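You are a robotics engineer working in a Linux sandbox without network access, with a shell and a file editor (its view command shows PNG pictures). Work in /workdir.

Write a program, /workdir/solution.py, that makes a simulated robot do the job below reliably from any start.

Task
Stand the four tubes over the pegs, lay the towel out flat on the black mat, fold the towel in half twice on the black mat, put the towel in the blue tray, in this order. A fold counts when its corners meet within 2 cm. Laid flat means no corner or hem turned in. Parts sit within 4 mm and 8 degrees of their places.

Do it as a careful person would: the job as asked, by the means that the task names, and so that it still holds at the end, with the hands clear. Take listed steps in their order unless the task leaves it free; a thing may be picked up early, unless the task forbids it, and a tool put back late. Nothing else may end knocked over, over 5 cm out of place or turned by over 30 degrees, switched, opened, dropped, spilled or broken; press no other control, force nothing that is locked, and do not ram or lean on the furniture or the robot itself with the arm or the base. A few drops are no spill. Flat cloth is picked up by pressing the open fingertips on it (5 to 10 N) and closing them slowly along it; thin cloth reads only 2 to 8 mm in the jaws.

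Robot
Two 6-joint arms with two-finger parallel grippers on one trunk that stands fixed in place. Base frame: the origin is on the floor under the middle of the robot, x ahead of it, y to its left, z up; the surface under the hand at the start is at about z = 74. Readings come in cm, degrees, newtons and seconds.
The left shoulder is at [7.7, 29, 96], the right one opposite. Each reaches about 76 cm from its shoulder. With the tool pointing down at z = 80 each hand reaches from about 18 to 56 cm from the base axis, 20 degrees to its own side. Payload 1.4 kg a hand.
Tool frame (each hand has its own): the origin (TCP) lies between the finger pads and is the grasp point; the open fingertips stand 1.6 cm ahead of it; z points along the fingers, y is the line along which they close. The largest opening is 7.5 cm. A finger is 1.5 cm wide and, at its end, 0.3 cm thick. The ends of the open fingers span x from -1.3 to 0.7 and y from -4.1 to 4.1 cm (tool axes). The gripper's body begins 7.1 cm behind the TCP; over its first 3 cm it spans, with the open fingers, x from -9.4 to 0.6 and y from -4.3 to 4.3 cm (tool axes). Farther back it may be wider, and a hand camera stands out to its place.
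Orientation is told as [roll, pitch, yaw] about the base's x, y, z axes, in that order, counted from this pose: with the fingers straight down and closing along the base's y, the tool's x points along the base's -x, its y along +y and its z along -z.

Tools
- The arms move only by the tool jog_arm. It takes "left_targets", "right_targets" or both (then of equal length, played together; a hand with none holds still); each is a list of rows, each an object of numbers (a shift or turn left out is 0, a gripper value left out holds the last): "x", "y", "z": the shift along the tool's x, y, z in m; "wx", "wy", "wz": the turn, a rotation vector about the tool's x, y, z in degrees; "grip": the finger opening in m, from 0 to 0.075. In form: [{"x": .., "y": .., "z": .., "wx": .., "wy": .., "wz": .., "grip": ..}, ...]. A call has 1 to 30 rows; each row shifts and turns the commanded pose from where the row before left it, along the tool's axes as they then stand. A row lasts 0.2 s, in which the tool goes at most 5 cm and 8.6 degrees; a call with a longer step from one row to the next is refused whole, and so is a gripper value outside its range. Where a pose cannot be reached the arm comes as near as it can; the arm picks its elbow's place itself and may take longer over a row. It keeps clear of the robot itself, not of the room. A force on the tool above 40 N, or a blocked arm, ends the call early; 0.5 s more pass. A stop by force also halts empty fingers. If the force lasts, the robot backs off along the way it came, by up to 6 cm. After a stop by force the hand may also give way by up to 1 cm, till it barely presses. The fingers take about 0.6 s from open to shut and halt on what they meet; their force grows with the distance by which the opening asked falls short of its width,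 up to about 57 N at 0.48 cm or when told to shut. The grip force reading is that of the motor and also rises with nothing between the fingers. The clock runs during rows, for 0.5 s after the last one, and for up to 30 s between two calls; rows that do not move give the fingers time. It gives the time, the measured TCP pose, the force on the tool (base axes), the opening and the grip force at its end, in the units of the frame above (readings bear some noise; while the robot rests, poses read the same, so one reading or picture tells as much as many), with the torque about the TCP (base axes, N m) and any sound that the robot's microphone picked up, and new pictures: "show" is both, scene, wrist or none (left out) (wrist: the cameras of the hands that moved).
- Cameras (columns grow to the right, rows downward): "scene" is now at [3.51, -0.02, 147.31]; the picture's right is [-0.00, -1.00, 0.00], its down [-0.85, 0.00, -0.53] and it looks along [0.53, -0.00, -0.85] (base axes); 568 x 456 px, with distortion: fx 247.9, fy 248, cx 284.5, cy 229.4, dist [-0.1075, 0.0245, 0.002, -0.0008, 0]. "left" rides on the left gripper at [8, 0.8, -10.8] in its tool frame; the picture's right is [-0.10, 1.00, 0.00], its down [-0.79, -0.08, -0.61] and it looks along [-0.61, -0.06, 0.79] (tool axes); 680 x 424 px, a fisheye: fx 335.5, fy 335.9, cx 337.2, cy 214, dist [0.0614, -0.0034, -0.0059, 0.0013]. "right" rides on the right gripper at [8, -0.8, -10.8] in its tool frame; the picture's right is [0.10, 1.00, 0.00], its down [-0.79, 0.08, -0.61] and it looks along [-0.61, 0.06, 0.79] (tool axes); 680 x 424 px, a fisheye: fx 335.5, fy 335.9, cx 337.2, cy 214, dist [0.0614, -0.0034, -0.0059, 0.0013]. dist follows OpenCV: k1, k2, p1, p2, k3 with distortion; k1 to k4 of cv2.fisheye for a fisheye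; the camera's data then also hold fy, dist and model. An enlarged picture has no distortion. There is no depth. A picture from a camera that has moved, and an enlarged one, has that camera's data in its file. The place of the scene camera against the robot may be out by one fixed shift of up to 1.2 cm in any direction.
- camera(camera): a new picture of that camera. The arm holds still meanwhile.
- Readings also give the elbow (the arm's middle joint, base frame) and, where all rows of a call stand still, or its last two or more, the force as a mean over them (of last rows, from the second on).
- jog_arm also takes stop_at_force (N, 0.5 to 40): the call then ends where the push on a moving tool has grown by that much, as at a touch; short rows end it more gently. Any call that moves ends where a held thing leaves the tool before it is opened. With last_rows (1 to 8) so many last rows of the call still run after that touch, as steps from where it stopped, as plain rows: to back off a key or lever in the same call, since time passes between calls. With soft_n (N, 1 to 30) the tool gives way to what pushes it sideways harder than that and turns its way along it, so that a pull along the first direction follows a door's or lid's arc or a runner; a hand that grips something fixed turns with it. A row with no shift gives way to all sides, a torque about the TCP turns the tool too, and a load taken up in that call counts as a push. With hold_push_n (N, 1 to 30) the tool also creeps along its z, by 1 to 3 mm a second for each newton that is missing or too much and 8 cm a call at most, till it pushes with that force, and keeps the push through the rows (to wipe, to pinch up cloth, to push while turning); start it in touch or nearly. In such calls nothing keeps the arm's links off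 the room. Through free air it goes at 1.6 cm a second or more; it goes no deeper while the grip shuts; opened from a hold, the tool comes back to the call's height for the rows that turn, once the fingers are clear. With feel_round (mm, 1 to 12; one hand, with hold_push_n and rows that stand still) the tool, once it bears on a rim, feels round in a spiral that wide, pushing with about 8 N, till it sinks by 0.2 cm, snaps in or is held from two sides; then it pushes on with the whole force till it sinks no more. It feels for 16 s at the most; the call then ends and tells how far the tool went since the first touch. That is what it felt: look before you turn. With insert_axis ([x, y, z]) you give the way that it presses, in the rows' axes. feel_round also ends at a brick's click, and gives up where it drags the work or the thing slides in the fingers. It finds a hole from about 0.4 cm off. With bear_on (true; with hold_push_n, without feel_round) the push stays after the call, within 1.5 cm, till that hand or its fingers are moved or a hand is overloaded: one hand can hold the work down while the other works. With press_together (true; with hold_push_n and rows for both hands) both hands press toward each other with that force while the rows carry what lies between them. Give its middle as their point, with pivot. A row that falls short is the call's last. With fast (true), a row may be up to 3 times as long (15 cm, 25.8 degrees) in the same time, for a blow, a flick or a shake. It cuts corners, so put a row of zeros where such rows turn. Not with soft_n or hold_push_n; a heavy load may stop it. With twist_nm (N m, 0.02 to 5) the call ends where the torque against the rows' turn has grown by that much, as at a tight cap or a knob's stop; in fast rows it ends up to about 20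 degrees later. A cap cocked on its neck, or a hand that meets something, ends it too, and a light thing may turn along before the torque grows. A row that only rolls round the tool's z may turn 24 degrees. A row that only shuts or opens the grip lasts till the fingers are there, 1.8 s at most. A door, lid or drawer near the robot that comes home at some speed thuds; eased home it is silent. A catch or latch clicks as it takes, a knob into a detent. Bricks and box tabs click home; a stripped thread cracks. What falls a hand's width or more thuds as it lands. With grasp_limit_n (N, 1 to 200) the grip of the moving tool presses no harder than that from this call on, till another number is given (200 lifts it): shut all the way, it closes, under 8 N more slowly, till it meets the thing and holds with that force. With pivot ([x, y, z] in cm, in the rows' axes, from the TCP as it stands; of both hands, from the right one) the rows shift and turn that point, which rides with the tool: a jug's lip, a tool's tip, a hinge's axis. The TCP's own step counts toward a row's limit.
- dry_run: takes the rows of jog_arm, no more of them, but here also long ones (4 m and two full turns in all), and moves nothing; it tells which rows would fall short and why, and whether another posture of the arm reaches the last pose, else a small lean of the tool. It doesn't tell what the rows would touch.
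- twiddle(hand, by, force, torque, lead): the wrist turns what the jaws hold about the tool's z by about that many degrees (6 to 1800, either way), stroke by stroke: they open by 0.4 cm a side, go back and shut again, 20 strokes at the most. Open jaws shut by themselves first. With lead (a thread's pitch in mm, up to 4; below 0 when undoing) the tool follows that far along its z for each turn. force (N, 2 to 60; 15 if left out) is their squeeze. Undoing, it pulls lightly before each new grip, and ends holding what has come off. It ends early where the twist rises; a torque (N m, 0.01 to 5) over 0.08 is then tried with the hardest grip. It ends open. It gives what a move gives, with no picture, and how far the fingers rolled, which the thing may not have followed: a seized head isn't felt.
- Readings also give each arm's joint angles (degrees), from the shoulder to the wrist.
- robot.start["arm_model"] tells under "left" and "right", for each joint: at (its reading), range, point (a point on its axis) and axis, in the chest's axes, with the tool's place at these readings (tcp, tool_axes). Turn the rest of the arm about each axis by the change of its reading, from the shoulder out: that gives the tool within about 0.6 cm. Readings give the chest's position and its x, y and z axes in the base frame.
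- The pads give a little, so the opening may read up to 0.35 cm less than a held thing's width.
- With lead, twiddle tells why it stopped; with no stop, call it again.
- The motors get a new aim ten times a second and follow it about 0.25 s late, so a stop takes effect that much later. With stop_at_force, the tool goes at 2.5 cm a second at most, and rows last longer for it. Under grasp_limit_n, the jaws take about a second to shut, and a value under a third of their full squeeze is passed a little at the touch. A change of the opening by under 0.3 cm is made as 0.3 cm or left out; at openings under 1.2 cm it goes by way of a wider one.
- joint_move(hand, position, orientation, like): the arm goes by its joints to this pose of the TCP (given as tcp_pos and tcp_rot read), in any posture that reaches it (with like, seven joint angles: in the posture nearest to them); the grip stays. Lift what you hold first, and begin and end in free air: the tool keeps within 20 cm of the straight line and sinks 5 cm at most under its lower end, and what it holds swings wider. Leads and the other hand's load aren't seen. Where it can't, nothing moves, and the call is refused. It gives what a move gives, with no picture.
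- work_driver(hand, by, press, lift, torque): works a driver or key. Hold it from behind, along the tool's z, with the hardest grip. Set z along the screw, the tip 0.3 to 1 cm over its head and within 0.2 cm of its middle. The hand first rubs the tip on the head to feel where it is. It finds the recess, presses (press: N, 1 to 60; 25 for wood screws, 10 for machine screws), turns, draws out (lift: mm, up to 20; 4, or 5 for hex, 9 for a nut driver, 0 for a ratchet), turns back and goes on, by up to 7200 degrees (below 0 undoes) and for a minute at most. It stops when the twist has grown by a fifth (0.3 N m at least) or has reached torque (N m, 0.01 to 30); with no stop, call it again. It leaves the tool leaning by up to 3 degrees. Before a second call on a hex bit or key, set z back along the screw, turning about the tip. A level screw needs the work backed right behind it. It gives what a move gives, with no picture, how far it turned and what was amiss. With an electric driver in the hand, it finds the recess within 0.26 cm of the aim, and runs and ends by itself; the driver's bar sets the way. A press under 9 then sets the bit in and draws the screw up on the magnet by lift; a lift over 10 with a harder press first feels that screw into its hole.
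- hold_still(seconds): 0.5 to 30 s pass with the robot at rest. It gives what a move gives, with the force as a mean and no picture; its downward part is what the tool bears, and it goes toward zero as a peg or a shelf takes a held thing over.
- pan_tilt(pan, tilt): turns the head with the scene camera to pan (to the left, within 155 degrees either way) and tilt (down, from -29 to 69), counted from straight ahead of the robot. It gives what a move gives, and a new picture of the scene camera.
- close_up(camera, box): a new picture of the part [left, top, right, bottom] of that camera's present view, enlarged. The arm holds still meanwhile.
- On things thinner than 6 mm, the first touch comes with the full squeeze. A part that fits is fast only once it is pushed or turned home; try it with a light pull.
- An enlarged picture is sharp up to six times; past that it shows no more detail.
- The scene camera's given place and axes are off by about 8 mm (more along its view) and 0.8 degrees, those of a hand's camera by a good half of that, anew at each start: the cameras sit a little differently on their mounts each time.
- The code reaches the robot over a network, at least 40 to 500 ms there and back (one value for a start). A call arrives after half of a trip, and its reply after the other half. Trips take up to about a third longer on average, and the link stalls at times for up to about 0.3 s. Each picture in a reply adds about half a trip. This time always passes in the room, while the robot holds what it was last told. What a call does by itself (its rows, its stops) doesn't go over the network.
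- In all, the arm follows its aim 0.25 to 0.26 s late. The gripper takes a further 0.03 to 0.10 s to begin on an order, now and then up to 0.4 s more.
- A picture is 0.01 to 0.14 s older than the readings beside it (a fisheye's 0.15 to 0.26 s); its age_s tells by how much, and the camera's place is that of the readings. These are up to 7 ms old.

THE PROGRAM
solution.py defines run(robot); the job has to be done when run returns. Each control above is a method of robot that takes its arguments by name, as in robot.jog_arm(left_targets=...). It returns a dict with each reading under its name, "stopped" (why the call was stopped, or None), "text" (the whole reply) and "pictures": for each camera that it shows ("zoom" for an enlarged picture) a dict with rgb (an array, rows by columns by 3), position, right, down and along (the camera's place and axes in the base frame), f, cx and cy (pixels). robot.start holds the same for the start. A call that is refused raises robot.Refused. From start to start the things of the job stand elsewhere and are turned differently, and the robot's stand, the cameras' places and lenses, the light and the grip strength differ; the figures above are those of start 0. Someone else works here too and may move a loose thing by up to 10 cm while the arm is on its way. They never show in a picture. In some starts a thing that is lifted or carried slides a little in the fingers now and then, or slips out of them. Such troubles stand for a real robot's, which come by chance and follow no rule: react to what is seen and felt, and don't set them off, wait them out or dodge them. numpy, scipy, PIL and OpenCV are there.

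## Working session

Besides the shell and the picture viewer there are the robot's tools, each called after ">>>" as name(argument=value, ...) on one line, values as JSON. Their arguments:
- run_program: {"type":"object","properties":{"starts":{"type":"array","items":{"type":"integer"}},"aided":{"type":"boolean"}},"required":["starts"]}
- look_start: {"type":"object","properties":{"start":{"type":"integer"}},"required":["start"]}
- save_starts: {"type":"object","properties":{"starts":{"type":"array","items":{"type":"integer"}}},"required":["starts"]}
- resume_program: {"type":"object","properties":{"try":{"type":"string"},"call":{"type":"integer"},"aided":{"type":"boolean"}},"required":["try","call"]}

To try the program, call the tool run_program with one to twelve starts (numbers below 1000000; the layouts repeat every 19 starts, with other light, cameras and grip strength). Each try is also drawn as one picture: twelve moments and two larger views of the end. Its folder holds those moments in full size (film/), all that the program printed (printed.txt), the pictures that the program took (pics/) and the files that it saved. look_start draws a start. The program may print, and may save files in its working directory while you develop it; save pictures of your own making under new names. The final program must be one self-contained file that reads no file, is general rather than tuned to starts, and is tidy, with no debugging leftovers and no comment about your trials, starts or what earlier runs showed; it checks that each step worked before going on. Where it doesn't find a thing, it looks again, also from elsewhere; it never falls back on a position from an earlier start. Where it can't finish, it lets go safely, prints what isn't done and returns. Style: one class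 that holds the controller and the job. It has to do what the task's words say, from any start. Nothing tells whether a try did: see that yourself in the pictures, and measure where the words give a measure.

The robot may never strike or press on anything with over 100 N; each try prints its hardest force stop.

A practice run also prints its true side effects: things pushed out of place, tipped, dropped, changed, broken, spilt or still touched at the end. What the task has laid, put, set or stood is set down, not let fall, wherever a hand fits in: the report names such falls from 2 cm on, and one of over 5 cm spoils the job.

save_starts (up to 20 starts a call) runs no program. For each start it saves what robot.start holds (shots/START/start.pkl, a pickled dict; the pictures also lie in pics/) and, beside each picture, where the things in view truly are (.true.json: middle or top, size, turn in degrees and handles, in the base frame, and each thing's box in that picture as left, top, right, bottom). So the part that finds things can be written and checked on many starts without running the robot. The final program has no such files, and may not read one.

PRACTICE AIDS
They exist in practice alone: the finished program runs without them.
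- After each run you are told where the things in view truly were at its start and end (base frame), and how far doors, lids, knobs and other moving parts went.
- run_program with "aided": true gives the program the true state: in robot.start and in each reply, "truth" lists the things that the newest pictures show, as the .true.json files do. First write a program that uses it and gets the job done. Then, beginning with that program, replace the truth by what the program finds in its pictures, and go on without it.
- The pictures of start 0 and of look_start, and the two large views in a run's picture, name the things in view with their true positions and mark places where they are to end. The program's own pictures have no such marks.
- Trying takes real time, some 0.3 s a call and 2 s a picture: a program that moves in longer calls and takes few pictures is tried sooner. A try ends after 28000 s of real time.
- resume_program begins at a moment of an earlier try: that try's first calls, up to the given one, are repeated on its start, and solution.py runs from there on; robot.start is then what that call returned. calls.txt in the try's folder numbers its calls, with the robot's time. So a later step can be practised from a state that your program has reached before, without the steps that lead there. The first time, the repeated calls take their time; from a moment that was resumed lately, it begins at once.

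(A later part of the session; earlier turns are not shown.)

```bash
cd /workdir; cat src/d_cam.py src/g_cloth_see.py
```

```text
    # ------------------------------------------------------------------- cameras

    def look(self, camera, box=None):
        """A new picture, whole or of a box, with the camera's calibrated place."""
        if box is None:
            picture = self.call("camera", camera=camera)["pictures"][camera]
        else:
            picture = self.call("close_up", camera=camera, box=[int(v) for v in box])["pictures"]["zoom"]
        told = (np.array(picture["position"]), np.column_stack([picture[k] for k in ("right", "down", "along")]))
        view = dict(picture, camera=camera, told=told, joints=None if camera == "scene" else self.joints(camera))
        view["place"] = self.camera_place(view, self.scene_error if camera == "scene" else self.arm_error[camera])
        if camera not in self.gains:
            self.gains[camera] = GREY / self.own_grey(view)
        gains = self.gains[camera]
        view["rgb"] = np.minimum(picture["rgb"] * gains, 255 * gains.min()).astype(np.float32)  # glare stays white
        return view

    def own_grey(self, view):
        """The colour that dark grey has in a whole picture: the robot's plate, or for a hand's camera the mat."""
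        a, b, _, d = PLATE_TOP if view["camera"] == "scene" else self.mat_corners()
        u, v = self.every(*[np.linspace(0.15, 0.85, 30)] * 2)
        pixels = self.project(view, a + np.outer(u, b - a) + np.outer(v, d - a)).astype(int)
        columns, rows = pixels[((pixels >= 0) & (pixels < view["rgb"].shape[1::-1])).all(1)].T
        colours = cv2.blur(view["rgb"].astype(np.float32), (5, 5))[rows, columns] + 1
        return np.median(colours / colours[:, 1:2], axis=0) * np.median(colours[:, 1])

    def camera_place(self, view, error):
        p, frame = view["told"]
        if view["camera"] != "scene":
            read, read_frame = self.chain(view["camera"], view["joints"])[0]
            true, true_frame = self.true_pose(view["camera"], view["joints"], error)
            shift = true_frame @ read_frame.T
            p, frame = true + shift @ (p - read), shift @ frame
        return p + frame @ error[-6:-3], frame @ self.turn(error[-3:])

    @staticmethod
    def project(view, points):
        """Pixels of points."""
        local = (np.asarray(points, float) - view["place"][0]) @ view["place"][1]
        x, y, z = np.moveaxis(local, -1, 0)
        k, model = view.get("dist"), view.get("model")
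        if model == "fisheye":
            r = np.hypot(x, y) + 1e-9
            angle = np.arctan2(r, z)
            scale = angle * np.polyval([*k[::-1], 1], angle ** 2) / r
            x, y = x * scale, y * scale
        else:
            x, y = x / np.maximum(z, 1e-3), y / np.maximum(z, 1e-3)
        if model == "radial":
            r2 = x * x + y * y
            scale = np.polyval([k[4], k[1], k[0], 1], r2)
            x, y = (x * scale + 2 * k[2] * x * y + k[3] * (r2 + 2 * x * x),
                    y * scale + k[2] * (r2 + 2 * y * y) + 2 * k[3] * x * y)
        return np.stack([view["cx"] + view["f"] * x, view["cy"] + view.get("fy", view["f"]) * y], -1)

    def rays(self, view, pixels):
        """Directions of pixels, in the camera's own axes."""
        flat = np.asarray(pixels, float).reshape(-1, 1, 2)
        matrix = np.array([[view["f"], 0, view["cx"]], [0, view.get("fy", view["f"]), view["cy"]], [0, 0, 1.0]])
        undo = cv2.fisheye.undistortPoints if view.get("model") == "fisheye" else cv2.undistortPoints
        xy = undo(flat, matrix, np.array(view.get("dist", np.zeros(5)), float)).reshape(np.shape(pixels))
        return self.unit(np.concatenate([xy, np.ones_like(xy[..., :1])], -1))

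    def at_height(self, view, pixels, z):
        """The points at the height z that pixels show."""
        p, frame = view["place"]
        d = self.rays(view, pixels) @ frame.T
        return p + d * ((z - p[2]) / np.minimum(d[..., 2], -1e-3))[..., None]

    def close_look(self, view, points):
        """An enlarged picture, from the camera of a whole view, that takes in the points."""
        height, width = view["rgb"].shape[:2]
        pixels = self.project(view, points)
        middle = (pixels.min(0) + pixels.max(0)) / 2
        half = np.maximum(np.ptp(pixels, axis=0) / 2, 30)
        low, high = np.maximum(middle - half, 0), np.minimum(middle + half, [width, height])
        return self.look(view["camera"], [*low, *high])

    @staticmethod
    def tints(rgb, blur=1.0):
        """Brightness, and the log ratios of green to red and of green to blue."""
        r, g, b = np.moveaxis(cv2.GaussianBlur(np.maximum(rgb, 0), (0, 0), blur) + 4, -1, 0)
        return g, np.log(g / r), np.log(g / b)

    def table_and_grey(self, rgb):
        light, over_red, over_blue = self.tints(rgb)
        green = over_red + over_blue
        table = (green > 0.24) & (over_red > 0.1) & (over_blue > 0.02)
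        grey = (np.abs(green) < 0.16) & (np.abs(over_red - over_blue) < 0.3) & (light < 2.1 * GREY)
        return ndimage.binary_opening(table), ndimage.binary_opening(grey)

    def table_top(self, view):
        """Where a picture shows the table's green, and all that lies within its outline."""
        table = self.largest(self.table_and_grey(view["rgb"])[0])
        within = np.zeros(table.shape, np.uint8)
        if table.any():
            cv2.fillConvexPoly(within, cv2.convexHull(np.argwhere(table)[:, ::-1].copy()), 1)
        return table, within > 0

    # --------------------------------------------------------------- calibration

    def mat_corners(self, mat=None, grow=0.0):
        x, y, yaw, depth, width = self.mat if mat is None else mat
        signs = np.array([[1, -1, 0], [1, 1, 0], [-1, 1, 0], [-1, -1, 0]])
        return [x, y, MAT_Z] + (signs * [depth + grow, width + grow, 0]) @ self.turn([0, 0, yaw]).T

    def find_mat(self, view):
        """The mat is the largest dark patch that the table's green surrounds."""
        dark = self.table_and_grey(view["rgb"])[1] & self.table_top(view)[1]
        patch = self.largest(ndimage.binary_opening(dark, iterations=4))
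        if patch.sum() < 2000:
            return None
        points = self.at_height(view, np.argwhere(patch)[:, ::-1], MAT_Z)[:, :2].astype(np.float32)
        (x, y), size, yaw = cv2.minAreaRect(points)
        quarters = int(round(yaw / 90))
        return np.array([x, y, yaw - 90 * quarters, *np.roll(size, quarters) / 2])

    @staticmethod
    def largest(mask):
        labels, count = ndimage.label(mask)
        return labels == 1 + np.argmax(np.bincount(labels.ravel())[1:]) if count else mask

    def mat_edges(self, view):
        """Rays to the mat's edges in a picture, as a list of (edge's number, rays)."""
        table, grey = self.table_and_grey(view["rgb"])
        green = self.tints(view["rgb"])[0]
        slope = np.stack([cv2.Sobel(green, cv2.CV_32F, 1, 0), cv2.Sobel(green, cv2.CV_32F, 0, 1)], -1) / 8
        steep = np.linalg.norm(slope, axis=-1)
        usable = np.pad(np.ones(np.subtract(steep.shape, 14), np.uint8), 7)
        if view.get("model") == "fisheye":
            cv2.fillPoly(usable, [OWN_HAND], 0)
        rows, columns = np.nonzero(usable & (steep > 2))
        across = np.round(5 * self.unit(slope[rows, columns])).astype(int)
        between = table[rows + across[:, 1], columns + across[:, 0]] & grey[rows - across[:, 1], columns - across[:, 0]]
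        rows, columns = rows[between], columns[between]
        if len(rows) < 50:
            return []
        pixels, out, here = np.c_[columns, rows], self.unit(slope[rows, columns]), steep[rows, columns]
        before, after = (ndimage.map_coordinates(steep, (pixels + s * out).T[::-1], order=1) for s in (-1, 1))
        crest = (here > before) & (here >= after)
        pixels = (pixels + out * (0.5 * (before - after) / (before - 2 * here + after - 1e-6))[:, None])[crest]
        rays, outer = self.rays(view, pixels), self.rays(view, pixels + out[crest])
        corners = (self.mat_corners() - view["place"][0]) @ view["place"][1]
        inward = self.unit(np.cross(np.roll(corners, -1, 0), corners))
        within = (rays @ inward.T > -0.17).all(1)
        found, dice = [], np.random.default_rng(0)
        for edge, normal in enumerate(inward):
            mine = rays[within & (np.abs(rays @ normal) < 0.17) & (self.unit(outer - rays) @ normal < -0.85)]
            if len(mine) < 40:
                continue
            planes = self.unit(np.cross(*mine[dice.integers(len(mine), size=(2, 150))]))
            hits = (np.abs(planes @ mine.T) * view["f"] < 0.7) & (np.abs(planes @ normal) > 0.98)[:, None]
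            mine = mine[hits[hits.sum(1).argmax()]]
            if len(mine) >= 40:
                _, along, plane = np.linalg.svd(mine, full_matrices=False)[2]
                ends = mine[np.argsort(mine @ along)[[len(mine) // 8, -len(mine) // 8]]]
                found.append((edge, ends - np.outer(ends @ plane, plane)))
        return found

    def sight_mat(self, view):
        edges = self.mat_edges(view)
        self.sightings.append(({k: view[k] for k in ("camera", "told", "joints")}, edges))
        return len(edges)

    def adjust(self):
        """Fit the mat and the errors of arms and cameras to all sightings of the mat's edges."""
        size = len(ARM_DOUBT)
        doubt = np.r_[ARM_DOUBT, ARM_DOUBT, SCENE_DOUBT]

        def split(x):
            return {"left": x[:size], "right": x[size:2 * size], "scene": x[2 * size:-5]}, x[-5:]

        def misses(x):
            errors, mat = split(x)
            corners, out = self.mat_corners(mat), []
            for view, edges in self.sightings:
                p, frame = self.camera_place(view, errors[view["camera"]])
                sides = np.roll(corners, -1, 0) - corners
                facing = np.cross(sides, p - corners)[:, 2:] < 0  # there the mat's foot is seen
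                normals = self.unit(np.cross(corners - facing * UP * (MAT_Z - TABLE_Z) - p, sides)) @ frame
                noise = 0.0005 if view["camera"] == "scene" else 0.004
                out += [rays @ normals[edge] / noise for edge, rays in edges]
            out = np.concatenate(out)
            return np.r_[out / (1 + (out / 3) ** 2) ** 0.25, x[:-5] / doubt, (mat - self.mat) / 5]

        start = np.r_[self.arm_error["left"], self.arm_error["right"], self.scene_error, self.mat]
        errors, self.mat = split(least_squares(misses, start, method="lm", ftol=1e-4).x)
        self.scene_error = errors.pop("scene")
        self.arm_error = errors

    def calibrate(self):
        """Show the mat to every camera from several postures and fit the robot's errors to it."""
        for hand in HANDS:
            self.take_over(hand, self.joints_for(hand, self.parked(hand)))
        for pan in (0, 10, -10):
            self.call("pan_tilt", pan=pan, tilt=58)
            self.call("hold_still", seconds=0.5)
            self.overview = self.look("scene")
            self.mat = self.find_mat(self.overview)
            if self.mat is not None:
                break
        else:
            raise Unfinished("the mat was not found")
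        self.sight_mat(self.close_look(self.overview, self.mat_corners(grow=3)))
        for hand, side in zip(HANDS, (1, -1)):
            for dx, dy, z, heading, lean, tip in CALIBRATION:
                p = np.array([max(self.mat[0] + dx, 24), self.mat[1] + side * dy, TABLE_Z + z])
                pose = p, self.axes(-side * heading, lean, -side * tip)
                if self.room(hand, pose) > 0.7:
                    with contextlib.suppress(Blocked):
                        self.sweep({hand: pose}, grip=7.5)
                        self.call("hold_still", seconds=0.5)
                        self.sight_mat(self.look(hand))
            self.park(hand)
        self.adjust()
        self.overview["place"] = self.camera_place(self.overview, self.scene_error)
        green = np.argwhere(self.table_top(self.overview)[0])[:, ::-1]
        self.wall = np.percentile(self.at_height(self.overview, green, TABLE_Z)[:, 1], 99.8)

    # ------------------------------------------------------------ seeing the towel

    def plan_view(self, view, middle, half, z=MAT_Z):
        """A picture laid onto the level z as seen from above: rows along x, columns along y."""
        x, y = (middle[i] + np.arange(-half[i], half[i], CELL) for i in (0, 1))
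        grid = np.stack([*np.meshgrid(x, y, indexing="ij"), np.full((len(x), len(y)), z)], -1)
        rgb = cv2.remap(view["rgb"], self.project(view, grid).astype(np.float32), None, cv2.INTER_CUBIC)
        return rgb, grid

    def cloth(self, rgb, dark):
        """Where a picture in which the mat is that dark shows the towel's white or red, and how red it is."""
        light, over_red, over_blue = self.tints(rgb, 0.8)
        pale = (light > 1.8 * dark) & (over_red + over_blue < 0.22) & (over_blue > -0.2) & (over_red < 0.12)
        red = (over_red < -0.15) & (over_blue < 0.25) & (light * np.exp(-over_red) > 1.4 * dark)
        cloth = ndimage.binary_fill_holes(ndimage.binary_closing(ndimage.binary_opening(pale | red), iterations=2))
        white = np.percentile(-over_red[cloth], 30) if cloth.any() else 0
        return cloth, np.where(cloth, -over_red - white, 0)

    @staticmethod
    def sample(plan, image, points):
        """The values that an image of a plan view has at points."""
        cells = (np.asarray(points)[..., :2] - plan["grid"][0, 0, :2]) / CELL
        return ndimage.map_coordinates(image, np.moveaxis(cells, -1, 0), order=1, output=float)

    def towel_plan(self, view, middle, half, z):
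        """The towel, lying at about the height z, as seen from above."""
        rgb, grid = self.plan_view(view, middle, half, z)
        cloth, red = self.cloth(rgb, np.percentile(rgb[50:-50, 50:-50, 1], 20) + 4)
        for x, y, *_ in self.obstacles:
            cloth &= self.length(grid[..., :2] - [x, y]) > 5.5
        cloth = self.largest(cloth)
        inside = CELL * (ndimage.distance_transform_edt(cloth) - ndimage.distance_transform_edt(~cloth))
        return dict(rgb=rgb, grid=grid, cloth=cloth, red=red * cloth, inside=inside, area=cloth.sum() * CELL ** 2)

    def crossings(self, plan):
        """The crossings of the red stripes: each one's point and the headings of its two stripes."""
        red = ndimage.gaussian_filter(plan["red"], 0.15 / CELL)
        peaks = (red == ndimage.maximum_filter(red, round(1.5 / CELL))) & (red > 0.45)
        headings = np.arange(0, 180, 3)
        arms = np.r_[-1.5:-0.6:0.2, 0.7:1.6:0.2][:, None, None] * self.level(headings)
        square = np.abs(np.abs(headings[:, None] - headings) - 90)
        found = []
        for point in plan["grid"][peaks]:
            stripe = np.minimum(self.sample(plan, plan["red"], point + arms), 0.3).mean(0)
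            pair = np.argmax(np.where(square < 35, stripe[:, None] + stripe - 2e-5 * square ** 2, -1))
            found.append((point, headings[list(divmod(pair, len(headings)))]))
        return found

    def corners(self, plan):
        """The towel's corners that lie open on the mat, told from the ends of folds by their stripes.

        Each has its tip, the directions of its two edges, a doubt, and how much of the tip is missing.
        """
        steps = np.arange(0, 5, 0.05)
        found = []
        for point, headings in self.crossings(plan):
            for signs in itertools.product((1, -1), repeat=2):
                edges = self.level(headings) * np.array(signs)[:, None]
                outside = self.sample(plan, plan["inside"], point - steps[:, None, None] * edges) < 0
                hems = np.where(outside.any(0), steps[outside.argmax(0)], 9)
                tip = point - hems @ edges
                rim = self.sample(plan, plan["inside"], tip + np.arange(1, 6)[:, None, None] * edges)
                missing = -self.sample(plan, plan["inside"], [tip])[0]
                doubt = (3 * np.abs(hems - np.clip(hems, *HEM)).sum() + 2 * max(3.6 - hems.sum(), 0)
                         + 2 * abs(edges[0] @ edges[1]) + 3 * np.minimum(np.abs(rim), 1).mean() + max(missing, 0))
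                if doubt < 3:
                    found.append(dict(tip=tip, edges=edges[np.argsort(hems)], doubt=doubt, missing=missing, hems=np.sort(hems)))
        found.sort(key=lambda corner: corner["doubt"])
        return [corner for i, corner in enumerate(found)
                if all(self.length(corner["tip"] - better["tip"]) > 2 for better in found[:i])]

    def farthest(self, plan, direction):
        """The towel's farthest point in a direction, told like a corner."""
        points = plan["grid"][plan["cloth"]]
        tip = points[np.argmax(points @ direction)]
        inward = self.heading(points[self.length(points - tip) < 3.5].mean(0) - tip)
        return dict(tip=tip, edges=self.level(inward + np.array([45, -45])), doubt=4, missing=0)

    def tips(self, plan):
        """The open corners, and the other points that stick out."""
        found = list(plan["corners"])
        for direction in self.level(np.arange(0, 360, 45)):
            tip = self.farthest(plan, direction)
            if all(self.length(tip["tip"] - known["tip"]) > 4 for known in found):
                found.append(tip)
        return found

    def see_towel(self, z=MAT_Z + 0.3):
        """A new look at the mat and the table beyond it: their plan view, with the towel's open corners."""
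        middle, half = self.mat[:2] + [3, 0], self.mat[3:] + [6, 2.5]
        view = self.close_look(self.overview, [*middle, z] + np.stack(self.every((-1, 1), (-1, 1), [0]), -1) * [*half, 0])
        plan = self.towel_plan(view, middle, half, z)
        return dict(plan, corners=self.corners(plan))

    def flat(self, plan, leeway):
        """The corners (near left and right, far left and right) if the towel lies flat and square on the mat."""
        whole = [corner["tip"] for corner in plan["corners"] if corner["missing"] < 0.8 + 0.6 * leeway]
        if len(whole) != 4 or plan["area"] < (1.004 - 0.015 * leeway) * TOWEL[0] * TOWEL[1]:
            return None
        near, far = np.split(np.array(sorted(whole, key=lambda tip: tip[0])), 2)
        corners = np.r_[near[np.argsort(-near[:, 1])], far[np.argsort(-far[:, 1])]] * [1, 1, 0] + MAT_Z * UP
        on_mat = np.all(np.abs((corners[:, :2] - self.mat[:2]) @ self.about(2, self.mat[2])[:2, :2]) < self.mat[3:] - 0.3)
        handy = corners[0, 1] - corners[1, 1] > 0.95 * TOWEL[0] and near[:, 0].min() > 26.5
        return corners if on_mat and handy else None

    def find_heap(self):
        """The middle of the heaped towel, known by its red stripes."""
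        middle, half = np.array([50, self.mat[1] + 4, TABLE_Z + 2.5]), np.array([32, 45, 0])
        for shift in (0, 12, -12):
            view = self.close_look(self.overview, middle + np.stack(self.every((-1, 1), (-1, 1), [0]), -1) * half)
            rgb, grid = self.plan_view(view, middle, half, middle[2])
            stripes = ndimage.binary_opening(self.cloth(rgb, GREY)[1] > 0.2) & (grid[..., 1] < self.wall)
            patch = self.largest(ndimage.distance_transform_edt(~stripes) < 2.5 / CELL) & stripes
            if patch.sum() * CELL ** 2 > 5:
                return np.percentile(grid[patch], (2, 98), axis=0).mean(0)
            self.sweep({hand: (self.parked(hand)[0] + [6, shift - 12, 0], self.parked(hand)[1]) for hand in HANDS})
            self.call("hold_still", seconds=0.5)
        raise Unfinished("the towel was not found")
```

```bash
cd /workdir; cat src/h_cloth.py
```

```text
    # ---------------------------------------------------------- handling the towel

    def hold(self, hand, spot, inward, offs=(0, -10, 10), opening=3.5, other=None, edges=None):
        """How to pinch the cloth at its edge: one fingertip lands just inward of a spot, the other beside the cloth.

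        offs are the turns that the pinch may have.  edges, at a corner, are the directions of
        the edge that is to be stretched between the hands and of the other one.
        """
        off, flip, lean = self.every(offs, (90, -90), range(-30, 61, 10))
        heading = self.heading(inward) + off
        inward = self.level(heading)
        dips = Rotation.from_rotvec(1.5 * np.cross(inward, UP), degrees=True).as_matrix()
        frames = dips @ self.axes(heading + flip, lean)
        tips = np.r_[spot[:2], MAT_Z] + (1.3 - opening / 2) * inward
        cost = 0.3 * np.abs(lean) + 0.4 * np.abs(off) - 5 * self.level(heading + flip) @ self.level(self.bearing(hand, spot))
        if edges is not None:
            cost += 30 * (frames[..., 0] @ (edges[0] - edges[1]) > 0)
        i, room = self.best(hand, [tips, tips + 7 * UP], frames, cost, other)
        tab = None if edges is None else edges @ self.turn(90 * np.cross(inward[i], UP)) @ frames[i]
        return dict(tip=tips[i], frame=frames[i], room=room, opening=opening, inward=inward[i], tab=tab)

    def corner_hold(self, hand, corner, toward=None, other=None, bite=1.3):
        """How to pinch a corner; toward is the direction of its edge to the other hand, if that is known."""
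        edges = corner["edges"]
        spot, opening = corner["tip"] + bite * edges.sum(0), bite + 2.7
        if toward is None:
            return self.hold(hand, spot, edges.sum(0), range(-45, 46, 15), opening, other)
        edges = edges[np.argsort(-edges @ toward)]
        return self.hold(hand, spot, edges[1], np.arange(0, 91, 15) * np.cross(edges[1], edges[0])[2], opening, other, edges)

    def pinch(self, holds):
        """Press the open fingertips down, close them slowly and lift a little; True if all hands then hold cloth."""
        def above(height):
            return {hand: self.at_tip(hold["tip"] + height * UP, hold["frame"]) for hand, hold in holds.items()}

        self.sweep(above(7), grip=max(hold["opening"] for hold in holds.values()))
        self.glide({hand: [pose] for hand, pose in above(1.2).items()}, step=2.5)
        self.settle(*holds, within=0.25, tries=3)
        self.glide({hand: [pose] for hand, pose in above(0).items()}, step=0.7)
        self.follow({hand: [self.goal[hand]] for hand in holds}, press=10)
        self.squeeze(holds, 7.5)
        self.grip(dict.fromkeys(holds, 0))
        self.squeeze(holds, 200)
        self.tabs.update({hand: hold["tab"] for hand, hold in holds.items()})
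        self.glide({hand: [self.at_tip(self.tip(hand) + 2 * UP, hold["frame"])] for hand, hold in holds.items()}, step=1.5)
        return all(map(self.holding, holds))

    def holding(self, hand):
        return hand in self.tabs and 0.05 < self.now[hand + "_width"] < 2.4

    def lead_tips(self, ways, step=3.5):
        """Lead fingertips through points with axes near to wanted ones (hand: list of both)."""
        at = {hand: self.aim(hand) for hand in ways}
        poses = {hand: [] for hand in ways}
        for stage in zip(*ways.values()):
            at = {hand: self.at_tip(tip, at[hand][1]) for hand, (tip, _) in zip(ways, stage)}
            for hand, (tip, frame) in zip(ways, stage):
                at[hand] = self.easy(hand, tip, frame, at[hand][1], at.get(OTHER[hand]))
                poses[hand].append(at[hand])
        self.glide(poses, step)

    def let_go(self, outward, low=0.4):
        """Open the fingers a little and stroke the pinched edges flat, outward (hand: direction) and that low; park."""
        self.grip(dict.fromkeys(outward, 1.5))
        ways = {}
        for hand, out in outward.items():
            start, frame = np.r_[self.tip(hand)[:2], MAT_Z], self.aim(hand)[1]
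            strokes = ((0.7, low + 0.3), (1.8, low), (3.5, low), (4, 3), (2.5, 10))
            ways[hand] = [(start + far * out + height * UP, frame) for far, height in strokes]
            self.tabs.pop(hand, None)
        self.lead_tips({hand: way[:-1] for hand, way in ways.items()}, step=1)
        self.lead_tips({hand: way[-1:] for hand, way in ways.items()})
        self.park(*outward)

    def put_down(self):
        """After a mishap: lower what is still held onto the mat, let go of it and park."""
        for hand in sorted(HANDS, key=self.holding):
            if self.holding(hand) and self.tip(hand)[2] > MAT_Z + 4:
                with contextlib.suppress(Blocked):
                    self.carry({held: [[*self.mat[:2], MAT_Z + 2.5] + 12 * SIDE[held] * LEFT]
                                for held in filter(self.holding, HANDS)}, 0)
            self.tabs.pop(hand, None)
            with contextlib.suppress(Blocked):
                self.grip({hand: 3.5})
                self.lead_tips({hand: [(np.maximum(self.tip(hand), [27, -99, MAT_Z + 12]), self.aim(hand)[1])]}, step=2)
            with contextlib.suppress(Blocked):
                self.park(hand)

    # --------------------------------------------------------- spreading the towel

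    def carry(self, ways, tilts, yaw=0.0, step=3.5):
        """Lead the fingertips through points (hand: list), the cloth leaving the jaws tilted that far toward a yaw."""
        def axes(hand, tilt):
            tab = self.tabs[hand]
            if tab is None:
                tab = np.array([[0, -SIDE[hand] * 0.87, 0.5], [0, SIDE[hand] * 0.5, 0.87]])
            sheet = np.array([-SIDE[hand] * LEFT, -UP]) @ (self.about(2, yaw) @ self.about(1, -tilt)).T
            return Rotation.align_vectors(sheet, tab)[0].as_matrix()

        self.lead_tips({hand: [(tip, axes(hand, tilt)) for tip, tilt in zip(tips, np.broadcast_to(tilts, len(tips)))]
                        for hand, tips in ways.items()}, step)

    def span(self):
        return self.length(self.tip("left") - self.tip("right"))

    def abreast(self, middles, width, yaw=0.0):
        """Ways for both hands, that far apart, about a way of the middle between them."""
        return {hand: np.array(middles) + SIDE[hand] * width / 2 * self.level(yaw + 90) for hand in HANDS}

    def home(self):
        """Where the middle of the spread towel's near edge belongs: on the mat, and in good reach."""
        return np.array([np.clip(43.5, self.mat[0] - 2.5, self.mat[0] + 2.7) - TOWEL[1] / 2,
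                         np.clip(2, self.mat[1] - 2, self.mat[1] + 2), MAT_Z])

    def hang(self):
        """Lift the cloth that both hands hold clear of the mat and stretch it; gives the length between them."""
        width = np.clip(self.span() - 3, 17, 27)
        top = np.array([52, self.home()[1], MAT_Z + TOWEL[0] + 4])
        self.carry({hand: [self.tip(hand) + 14 * UP, way[0]] for hand, way in self.abreast([top], width).items()}, (0, 20))
        while width - self.span() < 1.2 and width < 44 and all(map(self.holding, HANDS)):
            width += 2
            self.carry(self.abreast([top], width), 20, step=1)
        return self.span()

    def lay(self, width):
        """Fling the cloth that hangs from both hands onto the mat, toward the robot, and let go.

        Held by a short edge it is laid askew, which brings a long edge into reach.
        """
        near, depth, yaw = self.home() + AHEAD, TOWEL[1], 0
        if width < 27:
            near, depth, yaw = np.array([34, self.mat[1] - 6, MAT_Z]), TOWEL[0] - 2, 25
        away = self.level(yaw)
        self.carry(self.abreast([near + (depth + 3) * away + (depth + 4) * UP], width, yaw), 20, yaw)
        self.call("hold_still", seconds=0.5)
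        way = near + np.outer([0.9, 0.62, 0.32, 0.05], (depth + 3) * away) + np.outer([1.03, 0.75, 0.38, 0.11], depth * UP)
        self.carry(self.abreast(way, width, yaw), 30, yaw, FLING)
        self.carry(self.abreast([near + 1.5 * UP], width, yaw), 40, yaw, 1.5)
        self.let_go(dict.fromkeys(HANDS, -away))

    def trail(self, hand):
        """Let the cloth hang from one hand, fling it onto the mat toward that hand's side, and let go."""
        way = np.array([[0, -12, 38], [0, -9, 35], [0, 0, 26], [0, 10, 16], [0, 16, 7], [0, 18, 2]]) * [1, SIDE[hand], 1]
        way = way + [min(self.mat[0] + 2, 45), self.mat[1], MAT_Z]
        self.tabs[hand] = None
        self.carry({hand: [np.r_[self.tip(hand)[:2], way[0, 2] - 6], way[0]]}, 30)
        self.call("hold_still", seconds=0.5)
        self.carry({hand: way[1:-1]}, 30, step=FLING)
        self.carry({hand: way[-1:]}, 10, step=1.5)
        self.let_go({hand: SIDE[hand] * LEFT}, low=1.0)

    def fetch_towel(self):
        """Grip the heaped towel wherever it lies, deeper till the fingers hold some of it, and trail it onto the mat."""
        spot = self.find_heap() + [-2, 0, 0] + self.dice.uniform(-2, 2, 3) * [1, 1, 0]
        hand = "left" if spot[1] > 0 else "right"
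        heading, lean = self.every(self.bearing(hand, spot) + np.array([0, -20, 20]), range(0, 61, 10))
        frames, spot[2] = self.axes(heading, lean), TABLE_Z + 0.8
        frame = frames[self.best(hand, [spot, spot + 10 * UP], frames, 0.3 * lean + 0.1 * np.abs(heading - heading[0]))[0]]
        self.sweep({hand: self.at_tip(spot + 11 * UP, frame)}, grip=2.5)
        self.tabs[hand] = None
        for height in (1.6, 0.8, 0):
            self.move(hand, self.at_tip(spot + (height + 2.5) * UP, frame), step=2, grip=2.5)
            self.settle(hand)
            self.move(hand, self.at_tip(spot + height * UP, frame), step=1.5)
            self.grip({hand: 0})
            if self.now[hand + "_width"] > 0.13:
                break
        self.move(hand, self.at_tip(spot + 11 * UP, frame))
        if not self.holding(hand):
            raise Blocked("the fingers got no hold of the towel")
        self.trail(hand)

    def pair(self, plan, bite):
        """Holds for both hands at the two tips that promise most: best the ends of a long edge."""
        pairs = []
        for left, right in itertools.permutations(self.tips(plan), 2):
            apart, toward = self.length(right["tip"] - left["tip"]), self.unit(right["tip"] - left["tip"])
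            edge = min((left["edges"] @ toward).max(), (-right["edges"] @ toward).max()) > 0.87
            long = TOWEL[0] - 5 < apart < TOWEL[0] + 1.5
            cost = (left["doubt"] + right["doubt"] - 2 * edge - long * (1 + 3 * edge) + 0.3 * max(22 - apart, 0)
                    + toward[1] - 0.03 * (left["tip"][0] + right["tip"][0]) + self.dice.uniform(0, 1))
            if apart > 15 and toward[1] < 0.3:
                pairs.append((cost, left, right, toward if edge else None))
        for _, left, right, toward in sorted(pairs, key=lambda pair: pair[0]):
            first = self.corner_hold("left", left, toward, bite=bite)
            second = self.corner_hold("right", right, None if toward is None else -toward,
                                      self.at_tip(first["tip"], first["frame"]), bite)
            if min(first["room"], second["room"]) > 0.5:
                return {"left": first, "right": second}
        return None

    def lay_anew(self, plan, misses):
        """Pick the towel up by two tips and lay it down again; True if both hands held it.

        misses tells how often in a row that has failed.
        """
        holds = self.pair(plan, 1.3 + 0.4 * (misses % 3)) if plan["area"] > 150 and misses < 4 else None
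        if holds is None:
            self.fetch_towel()
            return True
        if self.pinch(holds):
            width = self.hang()
            if all(map(self.holding, HANDS)):
                self.lay(width - 0.3)
                return True
        elif misses < 2 or not any(map(self.holding, HANDS)):
            self.let_go({hand: -hold["inward"] for hand, hold in holds.items()}, low=0.6)
            return False
        for hand in filter(self.holding, HANDS):
            self.tabs.pop(OTHER[hand])
            self.grip({OTHER[hand]: 3.5})
            self.move(OTHER[hand], (self.aim(OTHER[hand])[0] + 5 * UP, self.aim(OTHER[hand])[1]))
            self.park(OTHER[hand])
            self.trail(hand)
            return True
        raise Blocked("the towel slipped out of the fingers")

    def spread_towel(self):
        """Lay the towel anew till it is seen to lie flat on the mat; gives its corners."""
        misses = 0
        for passes in range(PASSES):
            plan = self.see_towel()
            corners = self.flat(plan, passes / PASSES)
            if corners is not None:
                return corners
            try:
                misses = 0 if self.lay_anew(plan, misses) else misses + 1
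            except Blocked as trouble:
                print("while spreading the towel:", trouble)
                self.put_down()
                misses += 1
        raise Unfinished("the towel would not lie flat")

    # ----------------------------------------------------------- folding the towel

    def pin(self, hand, spot, other):
        """Hold the cloth down at a spot with the shut fingers, clear of the other hand's pose."""
        heading, lean = self.every(self.bearing(hand, spot) + np.arange(-60, 61, 20), range(0, 41, 10))
        frames, cost = self.axes(heading, lean), 0.3 * np.abs(lean - 20) + 0.1 * np.abs(heading - heading.mean())
        frame = frames[self.best(hand, [spot, spot + 8 * UP], frames, cost, other)[0]]
        self.sweep({hand: self.at_tip(spot + 7 * UP, frame)}, grip=0)
        self.move(hand, self.at_tip(spot + 2 * UP, frame))
        self.move(hand, self.at_tip(spot + 0.2 * UP, frame), step=0.8)
        self.follow({hand: [self.goal[hand]]}, press=12)

    def unpin(self, hand):
        p, frame = self.aim(hand)
        self.move(hand, (p + 2 * UP, frame), (p + 9 * UP, frame))
        self.park(hand)

    def fold_over(self, holds, ends, tilt, low):
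        """Lead the held edges in an arch to end points (hand: point), tilting the fingers back that far; let go."""
        ways = {}
        for hand, hold in holds.items():
            way = ends[hand] - hold["tip"]
            ways[hand] = [(hold["tip"] + part * way + max(height * self.length(way), low + 0.5) * UP,
                           self.turn(tilted * tilt * np.cross(UP, self.unit(way))) @ hold["frame"])
                          for part, height, tilted in FOLD]
        self.lead_tips(ways, step=2)
        self.settle(*holds)
        if not all(map(self.holding, holds)):
            raise Blocked("the towel slipped out of the fingers")
        self.let_go({hand: self.unit(ends[hand] - hold["tip"]) for hand, hold in holds.items()}, low)

    def fold_first(self, corners):
        """Fold the far edge onto the near one, with a hand at each corner."""
        near, far = corners[:2], corners[2:]
        toward, along = self.unit((near - far).sum(0)), self.unit(far[1] - far[0])
        holds = {hand: self.hold(hand, corner + 1.2 * toward + 1.5 * SIDE[hand] * along, toward)
                 for hand, corner in zip(HANDS, far)}
        if not self.pinch(holds):
            self.let_go(dict.fromkeys(HANDS, -toward))
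            return False
        apart = self.length(holds["left"]["tip"] - holds["right"]["tip"]) * self.unit(near[0] - near[1])
        self.fold_over(holds, {hand: near.mean(0) + SIDE[hand] * apart / 2 - 1.8 * toward for hand in HANDS}, 30, 0.8)
        return True

    def fold_second(self, left, right):
        """Fold the left end onto the right one, given the corners at both."""
        along = self.unit(right - left)
        ahead = np.cross(UP, along)
        hold = self.hold("left", left + 4 * ahead + 1.9 * along, along, opening=4.2)
        self.pin("right", left + 0.7 * (right - left) + 6 * ahead, self.at_tip(hold["tip"], hold["frame"]))
        held = self.pinch({"left": hold})
        self.unpin("right")
        if not held:
            self.let_go({"left": -along}, low=0.8)
            return False
        self.fold_over({"left": hold}, {"left": right + 4 * ahead - 2.8 * along}, 10, 1.1)
        return True
```

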